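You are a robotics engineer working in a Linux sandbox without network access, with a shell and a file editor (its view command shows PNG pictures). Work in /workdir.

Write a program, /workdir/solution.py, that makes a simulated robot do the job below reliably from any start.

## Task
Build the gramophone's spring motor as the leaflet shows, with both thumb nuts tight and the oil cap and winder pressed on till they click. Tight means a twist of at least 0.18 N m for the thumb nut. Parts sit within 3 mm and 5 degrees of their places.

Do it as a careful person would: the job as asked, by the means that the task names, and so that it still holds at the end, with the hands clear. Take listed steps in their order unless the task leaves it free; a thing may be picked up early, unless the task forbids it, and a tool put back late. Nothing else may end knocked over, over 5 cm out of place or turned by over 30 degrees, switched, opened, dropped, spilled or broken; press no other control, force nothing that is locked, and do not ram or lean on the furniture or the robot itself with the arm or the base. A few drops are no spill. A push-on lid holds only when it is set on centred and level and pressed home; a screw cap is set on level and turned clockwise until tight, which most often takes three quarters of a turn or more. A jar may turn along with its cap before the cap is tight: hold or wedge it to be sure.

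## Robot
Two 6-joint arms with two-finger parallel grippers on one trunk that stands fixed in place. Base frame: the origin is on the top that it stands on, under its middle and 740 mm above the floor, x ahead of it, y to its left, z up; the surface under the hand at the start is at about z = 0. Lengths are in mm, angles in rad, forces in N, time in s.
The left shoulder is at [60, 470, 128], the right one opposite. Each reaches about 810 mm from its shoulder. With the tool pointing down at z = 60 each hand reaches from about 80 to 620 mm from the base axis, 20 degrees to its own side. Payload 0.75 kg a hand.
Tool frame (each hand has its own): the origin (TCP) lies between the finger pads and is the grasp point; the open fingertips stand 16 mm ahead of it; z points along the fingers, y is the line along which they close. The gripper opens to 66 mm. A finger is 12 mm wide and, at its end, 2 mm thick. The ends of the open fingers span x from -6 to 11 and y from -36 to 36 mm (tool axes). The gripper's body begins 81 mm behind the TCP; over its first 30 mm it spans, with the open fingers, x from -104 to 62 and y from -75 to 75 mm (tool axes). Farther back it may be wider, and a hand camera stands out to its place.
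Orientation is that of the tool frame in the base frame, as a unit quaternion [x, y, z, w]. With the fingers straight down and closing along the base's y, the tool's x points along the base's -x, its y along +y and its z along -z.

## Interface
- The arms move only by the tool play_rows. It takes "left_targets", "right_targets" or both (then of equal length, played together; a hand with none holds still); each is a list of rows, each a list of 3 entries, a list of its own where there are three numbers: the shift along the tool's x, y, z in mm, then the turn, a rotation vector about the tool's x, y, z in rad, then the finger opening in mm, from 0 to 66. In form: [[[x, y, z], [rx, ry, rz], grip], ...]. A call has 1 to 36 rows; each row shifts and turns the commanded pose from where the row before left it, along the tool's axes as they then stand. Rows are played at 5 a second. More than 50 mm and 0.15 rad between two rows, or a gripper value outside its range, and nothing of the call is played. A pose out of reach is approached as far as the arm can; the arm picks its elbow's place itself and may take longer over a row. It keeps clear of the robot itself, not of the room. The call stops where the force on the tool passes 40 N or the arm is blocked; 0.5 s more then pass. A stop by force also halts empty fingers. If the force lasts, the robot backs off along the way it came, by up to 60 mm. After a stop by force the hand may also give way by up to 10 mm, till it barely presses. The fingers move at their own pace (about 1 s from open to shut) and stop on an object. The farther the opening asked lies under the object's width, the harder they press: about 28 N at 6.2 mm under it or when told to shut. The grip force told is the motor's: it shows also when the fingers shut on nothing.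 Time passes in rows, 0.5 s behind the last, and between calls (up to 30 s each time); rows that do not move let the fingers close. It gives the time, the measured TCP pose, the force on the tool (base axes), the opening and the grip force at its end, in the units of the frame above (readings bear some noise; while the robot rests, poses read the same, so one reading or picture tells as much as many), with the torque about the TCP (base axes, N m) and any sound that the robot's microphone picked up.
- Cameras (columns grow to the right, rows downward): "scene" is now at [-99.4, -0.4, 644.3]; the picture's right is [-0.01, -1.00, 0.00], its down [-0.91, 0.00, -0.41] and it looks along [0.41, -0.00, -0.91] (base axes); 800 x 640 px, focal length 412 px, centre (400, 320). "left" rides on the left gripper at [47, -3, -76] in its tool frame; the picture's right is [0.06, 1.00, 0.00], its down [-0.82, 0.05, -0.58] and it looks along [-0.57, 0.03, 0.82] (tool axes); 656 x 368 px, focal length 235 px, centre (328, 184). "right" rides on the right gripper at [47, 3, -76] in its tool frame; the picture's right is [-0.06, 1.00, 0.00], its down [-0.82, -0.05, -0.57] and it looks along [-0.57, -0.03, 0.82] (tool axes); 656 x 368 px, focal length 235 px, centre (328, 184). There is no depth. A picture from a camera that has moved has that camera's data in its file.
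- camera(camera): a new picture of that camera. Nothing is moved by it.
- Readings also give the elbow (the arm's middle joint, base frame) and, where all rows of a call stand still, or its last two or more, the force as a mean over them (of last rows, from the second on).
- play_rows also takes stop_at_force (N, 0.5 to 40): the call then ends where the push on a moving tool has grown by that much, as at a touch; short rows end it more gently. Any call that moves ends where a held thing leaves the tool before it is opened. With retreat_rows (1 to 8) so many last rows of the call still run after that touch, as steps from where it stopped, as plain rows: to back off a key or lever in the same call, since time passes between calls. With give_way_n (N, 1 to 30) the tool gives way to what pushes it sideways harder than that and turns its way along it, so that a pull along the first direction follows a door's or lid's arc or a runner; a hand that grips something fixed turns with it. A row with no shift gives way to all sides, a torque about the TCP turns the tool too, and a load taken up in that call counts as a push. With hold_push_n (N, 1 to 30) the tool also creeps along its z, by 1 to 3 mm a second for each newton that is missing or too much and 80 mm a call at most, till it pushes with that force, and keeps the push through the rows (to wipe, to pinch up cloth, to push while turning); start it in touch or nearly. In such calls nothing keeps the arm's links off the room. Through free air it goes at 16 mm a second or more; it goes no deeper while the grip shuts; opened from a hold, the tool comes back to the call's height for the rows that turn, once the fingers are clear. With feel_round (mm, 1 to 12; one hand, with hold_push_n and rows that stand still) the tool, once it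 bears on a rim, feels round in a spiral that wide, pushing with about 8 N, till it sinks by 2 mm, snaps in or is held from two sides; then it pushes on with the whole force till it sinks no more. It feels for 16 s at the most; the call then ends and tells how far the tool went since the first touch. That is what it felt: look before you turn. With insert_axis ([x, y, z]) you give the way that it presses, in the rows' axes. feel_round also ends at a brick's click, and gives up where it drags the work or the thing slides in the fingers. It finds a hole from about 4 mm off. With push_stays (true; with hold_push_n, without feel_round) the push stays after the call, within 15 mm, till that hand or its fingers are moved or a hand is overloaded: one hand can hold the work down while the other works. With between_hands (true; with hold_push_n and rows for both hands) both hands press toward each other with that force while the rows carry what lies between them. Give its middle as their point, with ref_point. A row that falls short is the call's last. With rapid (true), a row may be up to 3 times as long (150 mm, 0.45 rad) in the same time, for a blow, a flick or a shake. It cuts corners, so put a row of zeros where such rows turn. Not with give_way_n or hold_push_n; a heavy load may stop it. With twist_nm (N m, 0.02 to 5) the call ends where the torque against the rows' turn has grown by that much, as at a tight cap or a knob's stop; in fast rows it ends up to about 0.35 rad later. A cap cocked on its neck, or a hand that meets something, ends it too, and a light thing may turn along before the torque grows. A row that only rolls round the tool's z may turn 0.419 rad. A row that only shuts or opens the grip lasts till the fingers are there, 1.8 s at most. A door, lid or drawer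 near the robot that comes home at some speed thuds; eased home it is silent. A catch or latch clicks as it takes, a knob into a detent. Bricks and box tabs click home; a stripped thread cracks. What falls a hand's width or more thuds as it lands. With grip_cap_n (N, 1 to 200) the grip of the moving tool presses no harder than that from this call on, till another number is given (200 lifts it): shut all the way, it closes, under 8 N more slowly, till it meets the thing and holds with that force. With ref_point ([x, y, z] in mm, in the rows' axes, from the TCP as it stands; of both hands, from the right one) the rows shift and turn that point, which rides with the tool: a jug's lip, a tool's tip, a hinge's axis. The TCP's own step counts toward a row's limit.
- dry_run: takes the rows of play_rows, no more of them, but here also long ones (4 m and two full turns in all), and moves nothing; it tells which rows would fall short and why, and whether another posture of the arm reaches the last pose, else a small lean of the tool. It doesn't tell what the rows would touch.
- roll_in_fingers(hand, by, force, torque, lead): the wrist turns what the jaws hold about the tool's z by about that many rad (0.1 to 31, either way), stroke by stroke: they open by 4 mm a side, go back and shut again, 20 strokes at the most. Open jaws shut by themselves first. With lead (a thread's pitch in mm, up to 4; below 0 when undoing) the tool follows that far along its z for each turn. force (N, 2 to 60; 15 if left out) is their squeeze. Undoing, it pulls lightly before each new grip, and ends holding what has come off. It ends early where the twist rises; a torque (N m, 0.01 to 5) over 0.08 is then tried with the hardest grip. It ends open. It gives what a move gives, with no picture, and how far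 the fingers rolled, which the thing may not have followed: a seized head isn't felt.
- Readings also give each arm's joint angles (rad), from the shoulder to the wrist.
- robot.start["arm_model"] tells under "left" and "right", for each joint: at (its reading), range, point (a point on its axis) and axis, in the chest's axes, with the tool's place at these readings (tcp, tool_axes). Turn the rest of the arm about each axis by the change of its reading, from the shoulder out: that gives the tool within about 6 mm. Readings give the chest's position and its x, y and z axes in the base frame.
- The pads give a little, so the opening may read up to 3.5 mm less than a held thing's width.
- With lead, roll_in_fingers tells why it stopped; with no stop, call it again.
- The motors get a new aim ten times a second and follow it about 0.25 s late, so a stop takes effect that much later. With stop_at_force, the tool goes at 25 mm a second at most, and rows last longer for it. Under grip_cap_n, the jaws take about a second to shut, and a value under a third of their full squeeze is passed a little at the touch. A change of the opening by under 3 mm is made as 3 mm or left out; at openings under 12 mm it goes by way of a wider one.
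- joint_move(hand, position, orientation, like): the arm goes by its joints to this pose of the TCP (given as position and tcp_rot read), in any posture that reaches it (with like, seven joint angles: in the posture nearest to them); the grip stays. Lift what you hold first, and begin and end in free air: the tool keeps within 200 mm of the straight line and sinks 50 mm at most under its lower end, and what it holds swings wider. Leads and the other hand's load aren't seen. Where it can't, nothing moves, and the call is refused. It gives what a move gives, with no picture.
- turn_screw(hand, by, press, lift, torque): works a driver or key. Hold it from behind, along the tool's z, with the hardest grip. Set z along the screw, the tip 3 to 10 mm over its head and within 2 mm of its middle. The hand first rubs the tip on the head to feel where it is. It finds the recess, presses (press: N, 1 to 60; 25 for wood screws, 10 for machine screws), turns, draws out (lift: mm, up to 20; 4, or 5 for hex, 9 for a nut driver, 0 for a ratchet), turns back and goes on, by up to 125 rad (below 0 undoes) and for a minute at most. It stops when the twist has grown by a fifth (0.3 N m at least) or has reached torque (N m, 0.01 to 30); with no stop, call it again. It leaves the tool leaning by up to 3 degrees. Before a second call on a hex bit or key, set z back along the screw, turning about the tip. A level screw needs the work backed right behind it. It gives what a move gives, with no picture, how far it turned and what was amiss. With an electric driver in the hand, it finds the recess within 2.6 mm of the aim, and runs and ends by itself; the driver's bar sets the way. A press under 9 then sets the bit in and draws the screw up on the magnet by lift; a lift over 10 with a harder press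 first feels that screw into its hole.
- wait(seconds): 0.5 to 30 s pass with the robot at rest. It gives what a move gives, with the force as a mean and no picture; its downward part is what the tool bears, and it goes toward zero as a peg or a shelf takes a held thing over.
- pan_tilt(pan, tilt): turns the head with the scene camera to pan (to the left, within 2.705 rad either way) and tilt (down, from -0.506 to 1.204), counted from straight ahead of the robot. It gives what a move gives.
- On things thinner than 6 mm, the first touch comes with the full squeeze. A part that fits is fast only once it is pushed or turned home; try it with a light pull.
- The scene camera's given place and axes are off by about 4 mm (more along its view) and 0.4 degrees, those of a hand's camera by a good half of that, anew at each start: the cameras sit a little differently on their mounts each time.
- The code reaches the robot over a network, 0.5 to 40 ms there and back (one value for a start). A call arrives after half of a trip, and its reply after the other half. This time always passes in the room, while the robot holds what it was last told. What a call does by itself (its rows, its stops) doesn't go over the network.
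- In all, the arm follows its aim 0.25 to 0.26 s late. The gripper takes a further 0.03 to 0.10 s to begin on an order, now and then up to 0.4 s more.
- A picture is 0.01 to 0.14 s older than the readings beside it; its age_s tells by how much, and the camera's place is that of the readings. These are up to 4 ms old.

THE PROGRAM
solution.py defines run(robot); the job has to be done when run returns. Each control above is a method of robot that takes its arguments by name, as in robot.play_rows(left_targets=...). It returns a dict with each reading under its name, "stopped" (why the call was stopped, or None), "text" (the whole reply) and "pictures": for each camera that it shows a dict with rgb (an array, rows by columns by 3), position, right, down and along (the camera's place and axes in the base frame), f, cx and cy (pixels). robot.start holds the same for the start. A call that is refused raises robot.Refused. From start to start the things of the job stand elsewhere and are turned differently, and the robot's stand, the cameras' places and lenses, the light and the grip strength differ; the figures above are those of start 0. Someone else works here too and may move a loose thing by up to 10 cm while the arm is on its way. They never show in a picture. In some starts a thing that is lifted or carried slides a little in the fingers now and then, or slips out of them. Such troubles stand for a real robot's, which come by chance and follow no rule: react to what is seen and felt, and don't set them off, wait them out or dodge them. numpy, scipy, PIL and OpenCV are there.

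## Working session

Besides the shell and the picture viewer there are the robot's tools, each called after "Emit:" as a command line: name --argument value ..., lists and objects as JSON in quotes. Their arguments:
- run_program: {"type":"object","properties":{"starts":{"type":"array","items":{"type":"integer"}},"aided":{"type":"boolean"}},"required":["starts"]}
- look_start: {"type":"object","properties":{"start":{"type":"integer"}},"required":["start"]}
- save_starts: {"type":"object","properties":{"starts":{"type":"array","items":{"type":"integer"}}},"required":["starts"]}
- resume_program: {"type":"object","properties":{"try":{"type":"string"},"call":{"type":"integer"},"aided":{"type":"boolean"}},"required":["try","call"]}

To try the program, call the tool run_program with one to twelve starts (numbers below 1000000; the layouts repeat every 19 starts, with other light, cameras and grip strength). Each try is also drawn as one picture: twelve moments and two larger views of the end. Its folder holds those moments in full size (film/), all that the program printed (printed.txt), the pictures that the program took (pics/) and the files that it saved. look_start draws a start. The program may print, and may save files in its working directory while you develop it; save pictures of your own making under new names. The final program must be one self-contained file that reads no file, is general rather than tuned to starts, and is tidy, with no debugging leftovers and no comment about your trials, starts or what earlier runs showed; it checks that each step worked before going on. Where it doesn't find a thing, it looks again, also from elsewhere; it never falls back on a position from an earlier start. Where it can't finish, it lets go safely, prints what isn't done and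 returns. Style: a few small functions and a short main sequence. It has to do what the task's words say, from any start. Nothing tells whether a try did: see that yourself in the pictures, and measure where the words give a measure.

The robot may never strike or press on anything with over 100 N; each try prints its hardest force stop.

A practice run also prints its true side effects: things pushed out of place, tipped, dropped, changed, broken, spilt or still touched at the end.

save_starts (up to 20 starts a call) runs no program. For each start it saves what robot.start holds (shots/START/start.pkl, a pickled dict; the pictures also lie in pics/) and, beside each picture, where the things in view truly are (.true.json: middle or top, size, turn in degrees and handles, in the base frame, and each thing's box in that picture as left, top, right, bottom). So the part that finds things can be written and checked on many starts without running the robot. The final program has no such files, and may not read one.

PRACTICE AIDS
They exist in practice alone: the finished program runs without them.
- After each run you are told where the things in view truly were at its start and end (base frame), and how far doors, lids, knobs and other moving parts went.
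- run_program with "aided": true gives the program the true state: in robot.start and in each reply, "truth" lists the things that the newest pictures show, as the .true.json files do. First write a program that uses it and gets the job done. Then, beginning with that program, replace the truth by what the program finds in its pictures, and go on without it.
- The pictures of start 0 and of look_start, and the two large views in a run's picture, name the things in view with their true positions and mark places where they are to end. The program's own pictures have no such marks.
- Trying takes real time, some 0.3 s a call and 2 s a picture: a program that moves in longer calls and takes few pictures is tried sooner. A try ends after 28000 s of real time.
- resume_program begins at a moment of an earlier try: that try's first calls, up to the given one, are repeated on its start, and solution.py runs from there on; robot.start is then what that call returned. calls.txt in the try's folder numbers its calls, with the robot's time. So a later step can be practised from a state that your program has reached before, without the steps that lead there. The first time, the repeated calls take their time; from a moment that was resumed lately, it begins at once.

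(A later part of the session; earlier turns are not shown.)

```bash
cd /workdir; cat core.py
```

```text
from collections import namedtuple

import cv2
import numpy as np
from scipy.optimize import linear_sum_assignment
from scipy.spatial.transform import Rotation

inv = np.linalg.inv
norm = np.linalg.norm
X, Y, Z = np.eye(3)
LOG, PICS = [], []  #dev
def note(*a):  #dev
    LOG.append(' '.join(str(np.round(x, 2 if np.ndim(x) == 0 else 1)) if isinstance(x, (float, np.floating, np.ndarray)) else str(x) for x in a))  #dev


class Setback(Exception):
    """A step didn't go as planned."""


# ---------------------------------------------------------------- geometry

def pose(position=(0, 0, 0), turn=(0, 0, 0)):
    """A 4x4 pose from a position and a rotation vector."""
    T = np.eye(4)
    T[:3, :3] = cv2.Rodrigues(np.array(turn, float))[0]
    T[:3, 3] = position
    return T


def turn_of(T):
    return Rotation.from_matrix(T[:3, :3]).as_rotvec()


def twist(x):
    return pose(x[:3], x[3:])


def twist_of(T):
    return np.r_[T[:3, 3], turn_of(T)]


def gap(a, b):
    """Shift and turn, in world axes, that lead from pose a to pose b."""
    return np.r_[b[:3, 3] - a[:3, 3], turn_of(b @ inv(a))]


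def moved(T, shift=(0, 0, 0), turn=(0, 0, 0)):
    """T shifted, and turned about its own origin, in world axes."""
    out = pose(turn=turn) @ T
    out[:3, 3] = T[:3, 3] + shift
    return out


def between(a, b, step, turn_step=0.13):
    """Evenly spaced poses on the straight way from a to b, b included."""
    d = gap(a, b)
    n = int(np.ceil(max(norm(d[:3]) / step, norm(d[3:]) / turn_step, 1)))
    return [moved(a, d[:3] * i / n, d[3:] * i / n) for i in range(1, n + 1)]


def apply(T, points):
    return np.asarray(points) @ T[:3, :3].T + T[:3, 3]


def unit(v):
    return v / (norm(v, axis=-1, keepdims=True) + 1e-12)


def heading(v):
    return np.arctan2(v[1], v[0])


def wrap(angle):
    return (angle + np.pi) % (2 * np.pi) - np.pi


def minimise(misses, x, rounds=4):
    """Gauss-Newton steps that give little weight to stray misses."""
    for _ in range(rounds):
        r = misses(x)
        J = np.transpose([(misses(x + 1e-3 * e) - r) / 1e-3 for e in np.eye(len(x))])
        weight = 1 / np.sqrt(1 + (r / max(2, 2 * np.median(abs(r)))) ** 2)
        x = x - np.linalg.lstsq(J * weight[:, None], r * weight, rcond=None)[0]
    return x


def yaw_of(tool):
    """The heading along which a hand's camera looks."""
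    return heading(tool[:3, 1]) - np.pi / 2


def at_height(T, z):
    return moved(T, Z * (z - T[2, 3]))


def hand_down(position, yaw):
    """Tool pose with the fingers down and the camera looking along yaw."""
    return pose(position, Z * yaw) @ pose(turn=Y * np.pi)


# ---------------------------------------------------------------- outlines
# An outline is an array with a row for each edge point: position, tangent and polarity
# (+1 or -1: which side is the brighter; 0: either).

def line(a, b, polarity, spacing=2.0, span=(0.06, 0.94)):
    a, b = np.array(a, float), np.array(b, float)
    t = np.linspace(*span, max(3, int(norm(b - a) / spacing)))[:, None]
    return np.c_[a + (b - a) * t, np.tile([*unit(b - a), polarity], (len(t), 1))]


def circle(centre, radius, polarity):
    a = np.linspace(0, 2 * np.pi, int(np.clip(radius * 4, 20, 64)), endpoint=False)
    c, s = np.cos(a), np.sin(a)
    return np.c_[centre + radius * np.c_[c, s, 0 * a], -s, c, 0 * a, polarity + 0 * a]


def corners(x0, x1, y0, y1, z):
    return np.array([[x0, y0, z], [x1, y0, z], [x1, y1, z], [x0, y1, z]], float)


def sides(polygon):
    return zip(polygon, np.roll(polygon, -1, 0))


PLATE_TOP = 18.0
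LABEL = corners(-51.2, -32.8, -50.4, 50.4, PLATE_TOP + 0.4)
FINGER = np.array([[18.95, 24.96, -36.55], [8.93, 0.25, 15.75], [-0.98, -0.07, 14.92], [-31.33, 8.44, -67.47]])


def bed_outline(eye, rounding=3.0):
    """The bright label and the dark plate's rounded silhouette, but for sides that are seen against their own shadow."""
    edges = [line(a, b, -1) for a, b in sides(LABEL)]
    for a, b in sides(corners(rounding - 55, 55 - rounding, rounding - 115, 115 - rounding, PLATE_TOP - rounding)):
        outward = unit((a + b) * [1, 1, 0])
        if (eye - a) @ (outward - 0.15 * Z) < 0:
            wall = Z * (10 - 2 * rounding) * ((eye - a) @ outward > rounding)
            tangent = unit(np.cross(b - a, eye - a + wall))
            shift = rounding * tangent * np.sign(tangent @ outward) - wall
            edges.append(line(a + shift, b + shift, 1, 3.0, (0.03, 0.97)))
    return np.vstack(edges)


def finger_points(opening):
    return [(FINGER + Y * opening / 2) * [1, side, 1] for side in (1, -1)]


def finger_outline(opening):
    spans = (0.3, 0.93), (0.25, 0.8), (0.05, 0.85)
    return np.vstack([line(f[i], f[i + 1], side, 2.0, spans[i])
                      for side, f in zip((1, -1), finger_points(opening)) for i in range(3)])


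# ---------------------------------------------------------------- pictures

class View:
    """A picture, the pose of its camera, and which of its pixels are free to be used."""

    def __init__(self, picture, camera):
        self.rgb, self.f, self.camera = picture["rgb"], picture["f"], camera
        self.centre = np.array([picture["cx"], picture["cy"]]) - 0.5
        self.smooth = cv2.GaussianBlur(self.rgb.astype(np.float32), (0, 0), 0.7)
        self.free = np.zeros(self.rgb.shape[:2], np.uint8)
        self.free[1:-1, 1:-1] = 1
        self.maps = None

    def pixels(self, points):
        p = apply(inv(self.camera), points)
        return p[..., :2] / np.maximum(p[..., 2:], 5) * self.f + self.centre

    def hide(self, polygon, margin=2):
        polygon = np.int32(np.clip(polygon, -3000, 3000).round())
        cv2.fillPoly(self.free, [polygon], 0)
        cv2.polylines(self.free, [polygon], True, 0, 2 * margin)

    def sample(self, image, at):
        at = at.astype(np.float32)
        return cv2.remap(image, at[..., 0], at[..., 1], cv2.INTER_LINEAR)

    def traced(self, T, outline):
        """Pixels and pixel normals of an outline at pose T."""
        at = self.pixels(apply(T, outline[:, :3]))
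        along = unit(self.pixels(apply(T, outline[:, :3] + 0.1 * outline[:, 3:6])) - at)
        return at, along[:, ::-1] * [-1, 1]

    def contrast(self, at, normals, polarity):
        """Strength of the edge across each normal; nan where the picture isn't free."""
        step = self.sample(self.smooth, at + normals) - self.sample(self.smooth, at - normals)
        strength = np.where(polarity == 0, norm(step, axis=-1) / 1.5, polarity * step[..., :2].mean(-1))
        free = self.sample(self.free.astype(np.float32), at) > 0.99
        return np.where(free, strength, np.nan)

    def edges(self, T, outline, reach):
        """The best edge within reach of each outline point: pixels, normals and weights."""
        at, normals = self.traced(T, outline)
        s = np.arange(-reach - 2, reach + 2.1, 0.5)
        strength = self.contrast(at[:, None] + normals[:, None] * s[:, None], normals[:, None], outline[:, 6:])
        padded = np.nan_to_num(strength)
        peak = (padded >= np.roll(padded, 1, 1)) & (padded >= np.roll(padded, -1, 1))
        rating = peak * np.sqrt(np.maximum(padded, 0)) * np.exp(-0.5 * (s / reach) ** 2)
        best = rating[:, 4:-4].argmax(1) + 4
        rows = np.arange(len(at))
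        near = strength[rows[:, None], best[:, None] + np.arange(-2, 3)]
        usable = np.isfinite(near).all(1) & (rating[rows, best] > 0)
        near = np.nan_to_num(near)
        hump = np.maximum(near - 0.6 * near[:, 2:3], 0)
        offset = s[best] + hump @ np.arange(-1, 1.1, 0.5) / (hump.sum(1) + 1e-9)
        weight = usable * np.clip((near[:, 2] - 4) / 16, 0, 1)
        return at + normals * offset[:, None], normals, weight, np.isfinite(strength[:, len(s) // 2])


def slide(view, T, outline, reach):
    """T, shifted across the line of sight to where the outline best meets the picture's edges."""
    points = outline(apply(inv(T), view.camera[:3, 3]))
    at, normals = view.traced(T, points)
    s = np.linspace(-reach, reach, 2 * int(reach / 1.5) + 1)
    shifts = np.stack(np.meshgrid(s, s), -1).reshape(-1, 2)
    strength = view.contrast(at[:, None] + shifts, normals[:, None], points[:, 6:])
    best = shifts[np.clip(np.nan_to_num(strength, nan=8), 0, 30).sum(0).argmax()]
    depth = np.median(apply(inv(view.camera) @ T, points[:, :3])[:, 2])
    return moved(T, view.camera[:3, :2] @ best * depth / view.f)


def fit(view, prior, outline, spread, reaches=(6, 4, 3, 2, 2), start=None):
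    """Fits an outline to the picture. Gives its pose, the information gained and the share of it found."""
    stiffness = np.diag(1 / np.array(spread, float) ** 2)
    T = prior if start is None else start
    for reach in reaches:
        points = outline(apply(inv(T), view.camera[:3, 3]))
        targets, normals, weight, visible = view.edges(T, points, reach)
        for softness in (0.6, 0.4, 0.25, 0.25):
            local = inv(view.camera) @ T
            p = apply(local, points[:, :3])
            p[:, 2] = np.maximum(p[:, 2], 5)
            miss = ((p[:, :2] / p[:, 2:] * view.f + view.centre - targets) * normals).sum(1)
            g = np.c_[normals, -(normals * p[:, :2]).sum(1) / p[:, 2]] * view.f / p[:, 2:] @ local[:3, :3]
            J = np.c_[g, np.cross(points[:, :3], g)]
            w = weight / (1 + (miss / (reach * softness * 1.5)) ** 2) ** 2 / (0.5 * reach) ** 2
            information = J.T @ (J * w[:, None])
            pull = J.T @ (w * miss) + stiffness @ twist_of(inv(prior) @ T)
            T = T @ twist(-np.linalg.solve(information + stiffness, pull))
    found = (weight * (abs(miss) < 1)).sum() / max(visible.sum(), 0.2 * len(points))
    return T, information, found


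# ---------------------------------------------------------------- the arms

JOINTS = [0, 1, 3, 4, 5, 6]


def reading_pose(reply, side):
    return pose(reply[side + "_position"], Rotation.from_quat(reply[side + "_tcp_rot"]).as_rotvec())


def camera_pose(picture):
    T = pose(picture["position"])
    T[:3, :3] = Rotation.from_matrix(np.c_[picture["right"], picture["down"], picture["along"]]).as_matrix()
    return T


class Arm:
    """One arm with its hand camera. Poses are true ones: the joints' zero errors are taken out."""

    def __init__(self, robot, side):
        self.robot, self.side = robot, side
        model, chest = robot.start["arm_model"][side], np.array(robot.start["chest position"])
        self.home = np.array(model["at"])[JOINTS]
        self.points = np.array(model["point"])[JOINTS] + chest
        self.axes = unit(np.array(model["axis"])[JOINTS])
        self.limits = np.array(model["range"])[JOINTS]
        self.tool = pose(model["tcp"] + chest, Rotation.from_matrix(np.transpose(model["tool_axes"])).as_rotvec())
        self.shoulder = self.points[1]
        self.sign = np.sign(self.shoulder[1])
        self.mount = inv(reading_pose(robot.start, side)) @ camera_pose(robot.start["pictures"][side])
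        self.zero = np.zeros(6)
        self.held, self.hold, self.width, self.rest = None, None, None, None
        self.sounds, self.elbow_room = "", 25.0
        self.read(robot.start)
        self.aim, self.grip = self.q + self.friction(self.q)[0], 66.0

    def chain(self, q):
        """Tool pose and Jacobian at true joint angles q."""
        T, axes, points = np.eye(4), [], []
        for axis, point, angle in zip(self.axes, self.points, q - self.home):
            axes.append(T[:3, :3] @ axis)
            points.append(apply(T, point))
            turn = pose(turn=axis * angle)
            turn[:3, 3] = point - turn[:3, :3] @ point
            T = T @ turn
        T = T @ self.tool
        return T, np.vstack([np.cross(axes, T[:3, 3] - points).T, np.transpose(axes)])

    def solve(self, goal, q=None):
        """True joint angles for a pose, near q or else in the plainest posture; None if it is out of reach."""
        if q is None:
            outward = unit((apply(goal, -200 * Z) - self.shoulder) * [1, 1, 0])
            pitch = np.arctan2(goal[:3, 2] @ outward, -goal[2, 2])
            swing, roll = self.sign * np.array([-heading(outward), wrap(yaw_of(goal) - heading(outward))])
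            q = np.array([swing, 0.1, 1.6, 0, 1.44 - pitch, roll])
        for _ in range(25):
            T, J = self.chain(q)
            miss = gap(T, goal)
            if norm(miss * [1, 1, 1, 200, 200, 200]) < 0.01:
                inside = (q > self.limits[:, 0] + 0.05) & (q < self.limits[:, 1] - 0.05)
                return q if inside.all() else None
            change = np.linalg.lstsq(J, miss, rcond=None)[0]
            q = q + change / max(1, abs(change).max() / 0.3)
        return None

    def elbow_fits(self, q):
        """Whether the elbow, which swings out behind the shoulder when the hand is near, keeps within its room."""
        swing, lift = (pose(turn=axis * angle) for axis, angle in zip(self.axes[:2], q - self.home))
        return self.sign * apply(swing @ lift, self.points[2] - self.shoulder)[1] < self.elbow_room

    def friction(self, q):
        """Middle and half width of the band within which a joint's aim can lie without moving it."""
        load = norm((self.chain(q)[0][:3, 3] - self.shoulder)[:2]) / 490
        return np.array([[0, -19.5 * load, -4.5, 0, 0, 0], [3, 15.5 * load, 5, 4, 4, 4]]) / 1000

    def read(self, reply):
        q = np.array(reply[self.side + "_joint angles"])[JOINTS]
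        T, J = self.chain(q)
        miss = reply[self.side + "_position"] - T[:3, 3]
        self.q = q + J[:3].T @ np.linalg.solve(J[:3] @ J[:3].T + 200 ** 2 * np.eye(3), miss)
        self.opening = reply[self.side + "_opening"]
        self.sounds += str(reply.get("heard") or "")
        self.force = np.array(reply[self.side + "_contact_force"])  #dev
        self.reply = reply  #dev
        if reply.get("heard"): note('HEARD', reply["heard"])  #dev

    @property
    def pose(self):
        return self.chain(self.q + self.zero)[0]

    def aim_for(self, q, change):
        """The aim that brings the joints to true angles q when they get there by the given change."""
        middle, half = self.friction(q)
        return q - self.zero + middle + half * np.clip(change / 0.002, -1, 1)

    def sync(self, aim=None):
        """Gives the motors an absolute aim, by default the present pose, so that rows start from a known one."""
        self.aim = self.aim_for(self.q + self.zero, 0) if aim is None else aim
        T = self.chain(self.aim)[0]
        try:
            self.read(self.robot.joint_move(
                hand=self.side, position=T[:3, 3].tolist(), like=np.insert(self.aim, 2, 0).tolist(),
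                orientation=Rotation.from_matrix(T[:3, :3]).as_quat().tolist()))
        except self.robot.Refused as refusal:
            note('sync refused', refusal)  #dev
            self.aim = self.q

    def rows(self, aims, step, turn_step):
        poses = [self.chain(self.aim)[0]]
        for aim in aims:
            poses += between(poses[-1], self.chain(aim)[0], step, turn_step)
        steps = [inv(a) @ b for a, b in zip(poses, poses[1:])]
        return [[s[:3, 3].tolist(), turn_of(s).tolist(), self.grip] for s in steps]

    def call(self, rows, **options):
        """Plays rows. Gives why they were stopped, if they were."""
        try:
            reply = self.robot.play_rows(**{self.side + "_targets": rows}, **options)
        except self.robot.Refused as refusal:
            raise Setback(refusal) from refusal
        self.read(reply)
        return reply["stopped"]

    def play(self, aims, **options):
        """Plays joint aims, as the motors count them."""
        rows = self.rows(aims, 48, 0.145)
        for i in range(0, len(rows), 36):
            stopped = self.call(rows[i:i + 36], **options)
            if stopped:
                self.sync()
                raise Setback(stopped)
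        self.aim = aims[-1]

    def push(self, force, seconds, **options):
        """Lets the tool creep along its fingers until it presses with a force."""
        self.call([[[0, 0, 0], [0, 0, 0], self.grip]] * int(5 * seconds), hold_push_n=force, **options)
        note('   push', force, self.pose[:3, 3], self.force, str(self.reply['stopped'])[30:90])  #dev

    def roll(self, angle, **options):
        """Rolls the hand alone, clockwise as seen along its fingers. Gives why it was stopped, if it was."""
        count = int(abs(angle) / 0.41) + 1
        stopped = self.call([[[0, 0, 0], [0, 0, angle / count], self.grip]] * count, **options)
        self.aim = self.aim - np.eye(6)[5] * self.sign * angle
        if stopped:
            self.sync(np.r_[self.aim[:5], self.q[5]])
        return stopped

    def twist(self, readings=4):
        """The mean torque with which the held thing resists a clockwise turn about the upright."""
        return np.mean([self.robot.wait(seconds=0.5)[self.side + "_wrist_torque"][2] for _ in range(readings)])

    def allows(self, path):
        """Whether the arm can follow a path of true joint angles without meeting the robot itself."""
        picks = np.unique(np.linspace(0, len(path) - 1, 30).round().astype(int))
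        rows = self.rows([path[i] - self.zero for i in picks], 999, 9)
        return "short" not in self.robot.dry_run(**{self.side + "_targets": rows})["text"]

    def straight(self, q, goals, step=30):
        """The joints' path from q along straight lines through the goals; None if it leaves the reach."""
        path = [q]
        for goal in goals:
            for waypoint in between(self.chain(path[-1])[0], goal, step):
                path.append(self.solve(waypoint, path[-1]))
                if path[-1] is None:
                    return None
        return path

    def sweep(self, a, b):
        """The path on which all joints turn evenly from a to b."""
        speed = np.max([abs(self.chain(q)[1] @ (b - a)) / [30, 30, 30, 0.1, 0.1, 0.1] for q in (a, b)])
        return list(np.linspace(a, b, int(speed) + 2))

    def follow(self, path):
        self.play([self.aim_for(b, b - a) for a, b in zip(path, path[1:])])

    def move(self, goal, step=30):
        path = self.straight(self.q + self.zero, [goal], step)
        if path is None:
            raise Setback("a pose is out of the arm's reach")
        self.follow(path)

    def settle(self, goal, point=(0, 0, 0), lateral=0.6, vertical=1.5, tries=12):
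        """Brings a point of the tool to where the goal has it; small sideways misses are left to the light joints."""
        goal, extra = goal @ pose(point), np.zeros(6)
        for n in range(tries):
            T, J = self.chain(self.q + self.zero)
            J[:3] += np.cross(J[3:].T, T[:3, :3] @ point).T
            miss = gap(T @ pose(point), goal)
            coarse = abs(miss[2]) > vertical or norm(miss[3:]) > 0.02
            if not coarse and norm(miss[:2]) < lateral:
                break
            joints = [0, 1, 2, 3, 4, 5] if coarse else [0, 3, 4]
            weights = np.array([1, 1, coarse, 60, 60, 60])
            wanted = np.zeros(6)
            wanted[joints] = np.linalg.lstsq(J[:, joints] * weights[:, None], miss * weights, rcond=None)[0]
            wanted *= abs(wanted) * (norm(J[:3], axis=0) + 50) > (0.7 if coarse else 0.3)
            extra, before = np.where(extra * wanted > 0, extra, 0), self.q
            self.play([self.aim_for(self.q + self.zero + wanted, wanted * 99) + extra])
            extra += (abs(self.q - before) < 0.4 * abs(wanted)) * np.sign(wanted) * 0.0015
        if n == tries - 1: note('settle gave up', miss[:3])  #dev

    def sink(self, depth):
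        """Lowers the tool by the shoulder alone, so that the other joints stay as they have settled."""
        lever = -self.chain(self.q + self.zero)[1][2, 1]
        aim = self.aim.copy()
        aim[1] = self.q[1] + self.friction(self.q)[:, 1].sum()
        self.play([aim + np.eye(6)[1] * d / lever for d in np.linspace(0, depth, int(depth / 4) + 2)[1:]])

    def set_grip(self, opening, force=200):
        self.grip = float(np.clip(opening, 0, 66))
        self.play([self.aim], grip_cap_n=force)

    def look(self):
        """The hand camera's picture, without the fingers."""
        reply, tool = self.robot.camera(camera=self.side), self.pose
        view = View(reply["pictures"][self.side], tool @ self.mount)
        for a, b, c, d in (view.pixels(apply(tool, f)) for f in finger_points(self.opening)):
            knuckle = a + (b - a) * 0.25
            edge = knuckle + (knuckle - view.centre) * [9, 0]
            view.hide(np.array([d, c, b, knuckle, edge, [edge[0], d[1] + 99]]))
        PICS.append(dict(tag=str(LOG[-1:])[:60], side=self.side, rgb=view.rgb, camera=view.camera, tool=self.pose, q=self.q, opening=self.opening, truth=reply.get('truth'), free=view.free.copy(), hold=self.hold, held=self.held))  #dev
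        LOG.append(f'   #{len(PICS) - 1}')  #dev
        return view

    def find_fingers(self):
        """Corrects the camera's place on the hand by the fingers that it sees."""
        view = View(self.robot.camera(camera=self.side)["pictures"][self.side], self.mount)
        T, _, found = fit(view, np.eye(4), lambda eye: finger_outline(self.opening),
                          [3, 3, 3, 0.003, 0.003, 0.003], (14, 10, 6, 4, 2, 2))
        if found > 0.5:
            self.mount = inv(T) @ self.mount
        note('fingers', found, T[:3, 3])  #dev
```

```bash
cd /workdir; sed -n 1,400p job.py
```

```text
from room import *
from calib import *

# ---------------------------------------------------------------- planning moves

Step = namedtuple("Step", "name post seat")
STEPS = [Step("fibre wheel", 3, 18), Step("spring barrel", 1, 18), Step("ratchet", 1, 43), Step("brass wheel", 2, 18),
         Step("governor", 4, 18), Step("pillar", 0, 18), Step("pillar", 5, 18), Step("motor bridge", 3, 60),
         Step("rubber cushion", 0, 69), Step("rubber cushion", 5, 69), Step("thumb nut", 0, 78), Step("thumb nut", 5, 78),
         Step("winder", 1, 69), Step("turntable hub", 3, 69), Step("oil cap", 4, 69)]

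# Where a standing part is taken from above, and a lying one from its side: height on the part, and width there.
TOP_GRIPS = {"fibre wheel": (30, 17), "spring barrel": (19, 54), "ratchet": (7, 21), "brass wheel": (28, 44),
             "governor": (35, 17), "pillar": (32, 18), "motor bridge": (5, 28), "rubber cushion": (6, 20),
             "thumb nut": (6.5, 26), "turntable hub": (6, 30), "oil cap": (10, 16), "winder": (27, 4)}
SIDE_GRIPS = {"winder": (8, 18), "governor": (7, 13.4), "brass wheel": (10, 12), "pillar": (9, 18)}
PAD = np.array([3.5, 0, 12])
PRESS_POINTS = {"winder": 33.5, "oil cap": 17}
NUT_TORQUE, STROKE = 0.28, 5.6
BED_VIEWS = [(0, 60, 190, 0, 0), (-30, 50, 170, -0.7, 0), (0, 75, 150, -1.57, 0), (30, 60, 150, -2.4, 0),
             (0, 20, 135, -1.57, 0), (-20, 200, 100, -1.3, 0), (0, 170, 120, -1.57, 0.5)]
SEARCH_SPOTS = np.array([(x, side * y, 0.0) for y in (70, 270) for x in (300, 110) for side in (1, -1)])
TRAVEL_HEIGHT = 160
REACH = 555


class NoRoom(Setback):
    """A thing is hemmed in."""


def grip_of(name, T):
    return (TOP_GRIPS if upright(T) else SIDE_GRIPS)[name]


def opening_for(name, T):
    return min(66, grip_of(name, T)[1] + 22)


def panel(x0, x1, half_y, z0, z1):
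    xz = np.linspace([x0, z0], [x1, z1], int(abs(x1 - x0) / 12) + 2)
    return [[x, y, z] for x, z in xz for y in np.linspace(-half_y, half_y, int(half_y / 6) + 2)]


# The gripper's rail, the housing on one side of it, the camera on the other, and the wrist.
HAND_BODY = np.vstack([panel(-42, 34, 75, -77, -77), panel(-42, 34, 75, -115, -115), panel(-80, -42, 27, -77, -77),
                       panel(-106, -80, 27, -95, -77), panel(-106, -42, 27, -140, -140), panel(34, 62, 14, -66, -66),
                       ring(40, -150), ring(50, -240)])


def hand_points(opening):
    """Points on the outside of the gripper, in the tool frame."""
    fingers = [[x, side * (opening / 2 + y), 16 - back] for back in range(0, 90, 6) for side in (1, -1)
               for x in np.linspace(-1 - 0.37 * back, min(9 + 0.2 * back, 22), 3) for y in (0, min(2.5 + 0.45 * back, 28))]
    return np.vstack([fingers, HAND_BODY])


def skin(name):
    """Points all over the outside of a part."""
    points = CLOUDS[name]
    return np.vstack([points * [s, 1, 1] for s in np.linspace(0, 1, 12 if name == "motor bridge" else 2)])


def clearance(maps, points):
    """By how many of the growing margins the points stay clear of everything."""
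    at = cells(points)
    return sum(bool((points[:, 2] > heights[at]).all()) for heights in maps)


def within_reach(arm, tool):
    return norm((apply(tool, -200 * Z) - arm.shoulder)[:2]) < REACH


def grasps(name, T):
    """Tool poses that take a part at pose T, each with how far it is from the plainest grasp."""
    point = apply(T, Z * grip_of(name, T)[0])
    if upright(T):
        yaws = heading(T[:3, 0]) + np.arange(0, 6.2, np.pi if name in ("winder", "motor bridge") else np.pi / 12)
        options = [(yaw, lean, 2 * abs(lean) + 2 * bool(lean)) for yaw in yaws for lean in (0, 0.25, -0.25, 0.5, -0.5)]
    else:
        options = [(heading(way * T[:3, 2]) + skew, way * (np.arcsin(T[2, 2]) + lean), 4 * abs(skew) + abs(lean - 0.2) - way)
                   for way in (1, -1) for skew in (0, -0.15, 0.15, -0.3, 0.3) for lean in (0, 0.15, 0.3, 0.5)]
    pad = PAD * [0.4, 1, 1] if name == "thumb nut" else PAD
    for yaw, lean, cost in options:
        yield hand_down(point, yaw) @ pose(turn=-Y * lean) @ pose(-pad), cost


class Bench:
    """The robot's two arms and what is known of the table before them."""

    def __init__(self, robot):
        self.robot = robot
        self.arms = [Arm(robot, side) for side in ("left", "right")]
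        self.fixed = np.zeros(GRID.shape[:2], np.float32)
        self.levels, self.bed, self.scene_camera, self.feet = self.fixed, None, None, robot_feet(self.arms)
        self.mounted, self.loose, self.unknown = [], [], []
        self.close_ups, self.glimpses, self.shifted = [], [], []

    def other(self, arm):
        return self.arms[arm is self.arms[0]]

    def snapped(self):
        return any("snap" in arm.sounds for arm in self.arms)

    def obstacles(self, without=None, points=np.zeros((0, 3))):
        """Maps of the height of everything on the table, grown by ever wider margins."""
        things = self.mounted + [thing for thing in self.loose + self.unknown if thing is not without]
        solids = [apply(thing.pose, piece) for thing in things for _, piece in SHAPES[thing.name]]
        heights = height_map(solids + ([] if self.bed is None else bed_solids(self.bed)))
        np.maximum.at(heights, cells(points), points[:, 2])
        heights = np.max([heights, self.fixed, self.levels + 6 * (self.levels == BOARD_TOP)], 0)
        return [cv2.dilate(heights - 5 * (heights == 0), disc(radius)) for radius in (1, 2, 3, 5)]

    def route(self, arm, goals, maps):
        """A path through free air to the first goal and straight on through the others; None if there is none."""
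        last = arm.solve(goals[-1])
        tail = None if last is None else arm.straight(last, goals[-2::-1] if len(goals) > 1 else [])
        if tail is None or not all(arm.elbow_fits(q) for q in tail):
            return None
        start, points = arm.q + arm.zero, hand_points(arm.opening)
        if arm.held:
            points = np.vstack([points, apply(arm.hold, skin(arm.held))])
        halfway = (start + tail[-1]) / 2
        hubs = [arm.solve(hand_down([230, arm.sign * y, z], 0)) for y, z in ((200, 190), (230, 250), (330, 230))]
        detours = [[halfway - [0, lift, 0, 0, 0, 0]] for lift in (0, 0.08)] + [[np.r_[q[:5], halfway[5]]] for q in hubs]
        for detour in detours:
            stations = [start, *detour, tail[-1]]
            path = [start] + [q for a, b in zip(stations, stations[1:]) for q in arm.sweep(a, b)[1:]]
            clear = all(clearance(maps[-1:], apply(arm.chain(q)[0], points) - 8 * Z)
                        and (arm.elbow_fits(q) or not arm.elbow_fits(start)) for q in path[2:-2])
            if clear and arm.allows(path + tail[-2::-1]):
                return path
        return None

    def approach(self, arm, tool):
        """The pose at travelling height from which the tool comes down to a pose."""
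        high = at_height(tool, max(tool[2, 3], TRAVEL_HEIGHT))
        outward = (apply(high, -200 * Z) - arm.shoulder) * [1, 1, 0]
        nearest = 300 - arm.elbow_room / max(0.1, -arm.sign * unit(outward)[1])
        return moved(high, unit(outward) * np.clip(norm(outward), nearest, 540) - outward)

    def go(self, arm, *goals, maps=None):
        """Travels to the first goal if the arm can also go on from there through the others."""
        high = self.approach(arm, goals[0])
        path = self.route(arm, [high, *goals], maps or self.obstacles())
        if path is None:
            return False
        arm.follow(path)
        arm.sync(arm.aim)
        arm.move(goals[0])
        return True

    def rise(self, arm, back=0):
        clear = moved(arm.pose, -arm.pose[:3, 2] * back) if not arm.held else moved(arm.pose, Z * back)
        arm.move(clear, step=15)
        arm.move(self.approach(arm, clear))

    def park(self, arm):
        goal = hand_down([270, arm.sign * 440, 190], 0)
        if norm(gap(arm.pose, goal)[:3]) > 25 and not self.go(arm, goal):
            raise Setback("no way to the arm's resting place")

    def overview(self):
        """The scene camera's picture with both arms out of the way."""
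        for arm in self.arms:
            self.park(arm)
        reply = self.robot.camera(camera="scene")
        self.truth = reply.get("truth")  #dev
        picture = reply["pictures"]["scene"]
        view = View(picture, camera_pose(picture) if self.scene_camera is None else self.scene_camera)
        view.maps = evidence(view)
        self.fixed = fixtures(self.feet, find_leaflet(view)[1])
        return view

    def missing(self):
        """The small parts that are still to be mounted."""
        return [step.name for step in STEPS[len(self.mounted):] if step.name in SMALL_PARTS]

    def solids(self):
        """The large things and the mounted parts, which aren't to be mistaken for loose ones."""
        rests = [apply(thing.pose, block("wood", 108, 25, -thing.pose[2, 3], 9)[1])
                 for thing in self.loose if thing.name == "motor bridge"]
        return self.feet + bed_solids(self.bed) + rests + [apply(thing.pose, CLOUDS[thing.name]) for thing in self.mounted]

    def fit_bed(self, view, spread, start=None):
        """The bed's pose by its edges, and the share of them found."""
        free = view.free.copy()
        for thing in self.mounted:
            view.hide(silhouette(view, apply(thing.pose, CLOUDS[thing.name]))[:, 0])
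        bed, _, found = fit(view, self.bed if start is None else start, bed_outline, spread)
        view.free = free
        return bed, found

    def follow_bed(self, view):
        """Keeps up with the bed if it has been shifted."""
        level = [10, 10, 0.01, 1e-4, 1e-4, 0.1]
        bed, found = self.fit_bed(view, level)
        if found < 0.6:
            bed, found = self.fit_bed(view, level, find_bed(view)[1])
        if found > 0.6 and norm(twist_of(inv(bed) @ self.bed) * [1, 1, 0, 0, 0, 100]) > 3:
            note('BED MOVED', gap(self.bed, bed), found)  #dev
            self.mounted = [thing._replace(pose=bed @ inv(self.bed) @ thing.pose) for thing in self.mounted]
            self.bed = bed

    def spot_parts(self, view):
        return sightings(view, self.fixed, self.levels, self.solids(), sorted(set(self.missing())))

    def survey(self):
        """Takes stock of the loose parts. What a hand's camera has seen of a spot counts before the scene camera's view."""
        view = self.overview()
        self.follow_bed(view)
        self.levels = ledges(view, self.fixed, self.bed)
        mounted = [thing.name for thing in self.mounted]
        self.loose = [] if "motor bridge" in mounted else find_bridge(view, self.fixed, self.levels) or self.glimpses
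        found = self.spot_parts(view)
        parts, self.unknown = share_out(self.close_ups + found, self.missing())
        self.loose += parts
        if self.truth:  #dev
            off = self.feet[0].mean(0) * [1, 1, 0]  #dev
            err = lambda t: min([norm((middle(i.name, i.pose) - t['centre'] - off)[:2]) for i in self.loose + self.mounted if i.name == t['name']] + [999])  #dev
            note('survey', len(found), [(t['name'], t['centre'], t['tilt'], int(err(t))) for t in self.truth if t['name'] in TOP_GRIPS and err(t) > 15], [(t.name, t.pose[:2, 3].round()) for t in self.unknown])  #dev

    def seen_close(self, thing):
        return any(distance(ranked[0], thing) < 16 for ranked in self.close_ups)

    def forget(self, thing):
        self.loose, self.glimpses = [other for other in self.loose if other is not thing], []
        self.close_ups = [ranked for ranked in self.close_ups if distance(ranked[0], thing) > 16]

    def rule_out(self, thing):
        """Notes that there is no part where one seemed to be."""
        self.forget(thing)
        self.close_ups.insert(0, [Thing(name, thing.pose, 0) for name in SMALL_PARTS])

    def seat(self, step, yaw, z):
        """The pose of a step's part on its post, with its underside at height z."""
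        return self.bed @ pose([0, 0 if step.name == "motor bridge" else POSTS[step.post, 1], z], Z * yaw)

    def arms_for(self, step):
        return [arm for arm in self.arms if within_reach(arm, hand_down(self.seat(step, 0, 0)[:3, 3], 0))]


# ---------------------------------------------------------------- taking and setting down

def room_for(thing, tool, maps):
    points = hand_points(opening_for(thing.name, thing.pose))
    return clearance(maps, np.vstack([apply(tool, points - Z * back) for back in (0, 35, 70)]))


def ranked_grasps(thing, arms, takers, maps, failed=()):
    """The grasps that clear everything, the best first: roomy, plain, in sight, and by an arm that suits the step."""
    ranked = []
    for tool, cost in grasps(thing.name, thing.pose):
        room = room_for(thing, tool, maps)
        for arm in arms if room else ():
            q = arm.solve(tool @ pose(-Z * 70)) if within_reach(arm, tool) else None
            if q is not None and arm.elbow_fits(q):
                sight_line = np.linspace(middle(thing.name, thing.pose), apply(tool, arm.mount[:3, 3]), 25)[3:]
                hidden = 3 - min(clearance(maps, sight_line), 3)
                wrong_arm = (arm in takers) != upright(thing.pose)
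                tried = sum(norm(gap(tool, other)[3:]) < 0.6 for other in failed)
                faults = [4, 1.5, 0.5, 0][room - 1] + hidden + 2 * wrong_arm + 2 * tried + 0.3 * abs(q[5]) + abs(q[3])
                ranked.append((cost + faults, arm, tool))
    return [(arm, tool) for _, arm, tool in sorted(ranked, key=lambda option: option[0])]


def reach_for(bench, thing, arms, takers, failed=(), others=np.zeros((0, 3))):
    """Brings the best placed hand to a little way off its grasp. Gives the arm and the grasp."""
    maps, everything = bench.obstacles(thing, others), bench.obstacles(None, others)
    for arm, tool in ranked_grasps(thing, arms, takers, maps, failed)[:60]:
        arm.grip = opening_for(thing.name, thing.pose)
        if bench.go(arm, tool @ pose(-Z * 70), tool, maps=everything):
            note('reach', thing.name, arm.side, thing.pose[:3, 3], 'yaw', np.degrees(yaw_of(tool)), 'lean', np.degrees(np.arccos(-tool[2, 2])), 'room', room_for(thing, tool, maps))  #dev
            return arm, tool
    raise NoRoom(f"neither hand can get at the {thing.name}")


def inspect(bench, arm, thing):
    """Makes sure by the hand's camera what a thing is and how it lies, and where its neighbours are."""
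    view = arm.look()
    bench.forget(thing)
    for i, other in enumerate(bench.loose):
        if distance(other, thing) < 80:
            score, T = match(view, other.name, other.pose, 8)
            bench.loose[i] = other._replace(pose=T) if score > 0.45 else other
    if thing.name in SMALL_PARTS:
        pixel, names = view.pixels(middle(thing.name, thing.pose)), sorted(set(bench.missing()))
        ranked = identify(view, pixel, 16, bench.levels, names, doubt=0.03)
        if ranked[0].score > 0.36:
            bench.close_ups.insert(0, ranked)
        else:
            bench.rule_out(thing)
    else:
        ways = [relocate(view, thing.name, turned(thing.name, thing.pose, a), 12) for a in (0, np.pi)]
        ranked = [Thing(thing.name, T, score) for score, T in sorted(ways, key=lambda way: -way[0])]
    seen = next(other for other in ranked if other.name == thing.name)
    note('inspect', thing.name, gap(thing.pose, seen.pose) * [1, 1, 1, 57, 57, 57], [f"{t.name[:7]}{'' if upright(t.pose) else '~'}{t.pose[2, 3]:.0f}:{t.score:.2f}" for t in ranked[:4]])  #dev
    if seen.score < max(0.36, 0.85 * ranked[0].score):
        raise Setback(f"the {thing.name} isn't where it was seen")
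    bench.loose.append(seen)
    return seen


def sight(arm, thing, reach):
    """The thing's pose as the hand's camera sees it now."""
    view = arm.look()
    score, T = relocate(view, thing.name, thing.pose, reach)
    note('sight', score, gap(thing.pose, T)[[0, 1, 2, 5]] * [1, 1, 1, 57])  #dev
    if score < 0.25:
        raise Setback(f"the {thing.name} isn't where it was seen")
    return thing._replace(pose=T)


def following(tool, old, new):
    """The tool's pose moved along with the thing that it is to take."""
    if old.name in ("winder", "motor bridge") or not upright(old.pose):
        return new.pose @ inv(old.pose) @ tool
    return moved(tool, gap(old.pose, new.pose)[:3])


def feel_table(arm):
    """How much higher than reckoned the table lies under the fingertips."""
    arm.push(3, 1.6)
    height = apply(arm.pose, np.vstack(finger_points(arm.opening)))[:, 2].min()
    note('table at', height)  #dev
    arm.sync()
    return height


def close_on(arm, thing, tool):
    """From a little way off: homes in on the thing, shuts the fingers and checks the width that they hold."""
    arm.move(tool @ pose(-Z * 32), step=15)
    seen = sight(arm, thing, 8)
    tool, thing = following(tool, thing, seen), seen
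    arm.settle(tool @ pose(-Z * 32), PAD, lateral=2, vertical=5)
    low = apply(tool, PAD)[2] < 9
    arm.move(moved(tool, Z * 4 * low), step=10)
    if low:
        lift = feel_table(arm)
        if abs(lift) > 6:
            raise Setback(f"the fingers met something beside the {thing.name}")
        tool = moved(tool, Z * lift)
    for _ in range(4):
        arm.settle(tool, PAD, lateral=1.0, vertical=1.2)
        seen = sight(arm, thing, 6)
        tool, thing = following(tool, thing, seen), seen
        if norm(gap(arm.pose, tool)[:2]) < 2:
            break
    height, width = grip_of(thing.name, thing.pose)
    hold = inv(arm.pose) @ thing.pose
    arm.set_grip(0, 10 if thing.name == "rubber cushion" else 200)
    note('closed', arm.opening, arm.reply[arm.side + '_finger_force'], width, hold[:3, 3])  #dev
    if not width - 4.5 < arm.opening < width + 1.5:
        arm.set_grip(opening_for(thing.name, thing.pose))
        raise Setback(f"the fingers didn't get the {thing.name}")
    arm.held, arm.hold, arm.width = thing.name, squared(hold, height, thing), arm.opening
    arm.rest = resting(thing.name, np.zeros(3), 0 if upright(thing.pose) else np.degrees(np.arccos(thing.pose[2, 2])), 0)


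def squared(hold, height, thing):
    """A part's pose in the hand once the fingers have centred it and set its axis square to them."""
    axis, point = unit(hold[:3, 2] * [1, 0, 1]), apply(hold, Z * height) * [1, 0, 1]
    across = np.cross(Y, axis) if upright(thing.pose) else Y
    across = across * np.sign(across @ hold[:3, 0] or 1)
    T = pose(point - axis * height)
    T[:3, :3] = np.c_[across, np.cross(axis, across), axis]
    return T


def pick_up(bench, thing, takers, failed):
    """Takes a thing from the table, planning anew if it doesn't lie as it seemed to. Gives the arm that holds it."""
    for _ in range(4):
        arm, planned = reach_for(bench, thing, bench.arms, takers, failed)
        before, thing = thing, inspect(bench, arm, thing)
        tool = following(planned, before, thing)
        alike = thing.pose[:3, 2] @ before.pose[:3, 2] > 0.96 and norm(gap(tool, planned)[3:]) < 0.3
        if alike and room_for(thing, tool, bench.obstacles(thing)):
            bench.forget(thing)
            failed.append(tool)
            close_on(arm, thing, tool)
            failed.pop()
            bench.rise(arm, 40)
            check_hold(arm)
            return arm
        bench.rise(arm)
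    raise Setback(f"the {thing.name} doesn't look the same from two sides")


def holds(arm):
    return bool(arm.held and abs(arm.opening - arm.width) < 2.5)


def check_hold(arm):
    if not holds(arm):
        raise Setback(f"the {arm.held} slipped out of the fingers")


def let_go(bench, arm):
    arm.held = None
    arm.set_grip(arm.opening + 16)
    bench.rise(arm, 30)
```

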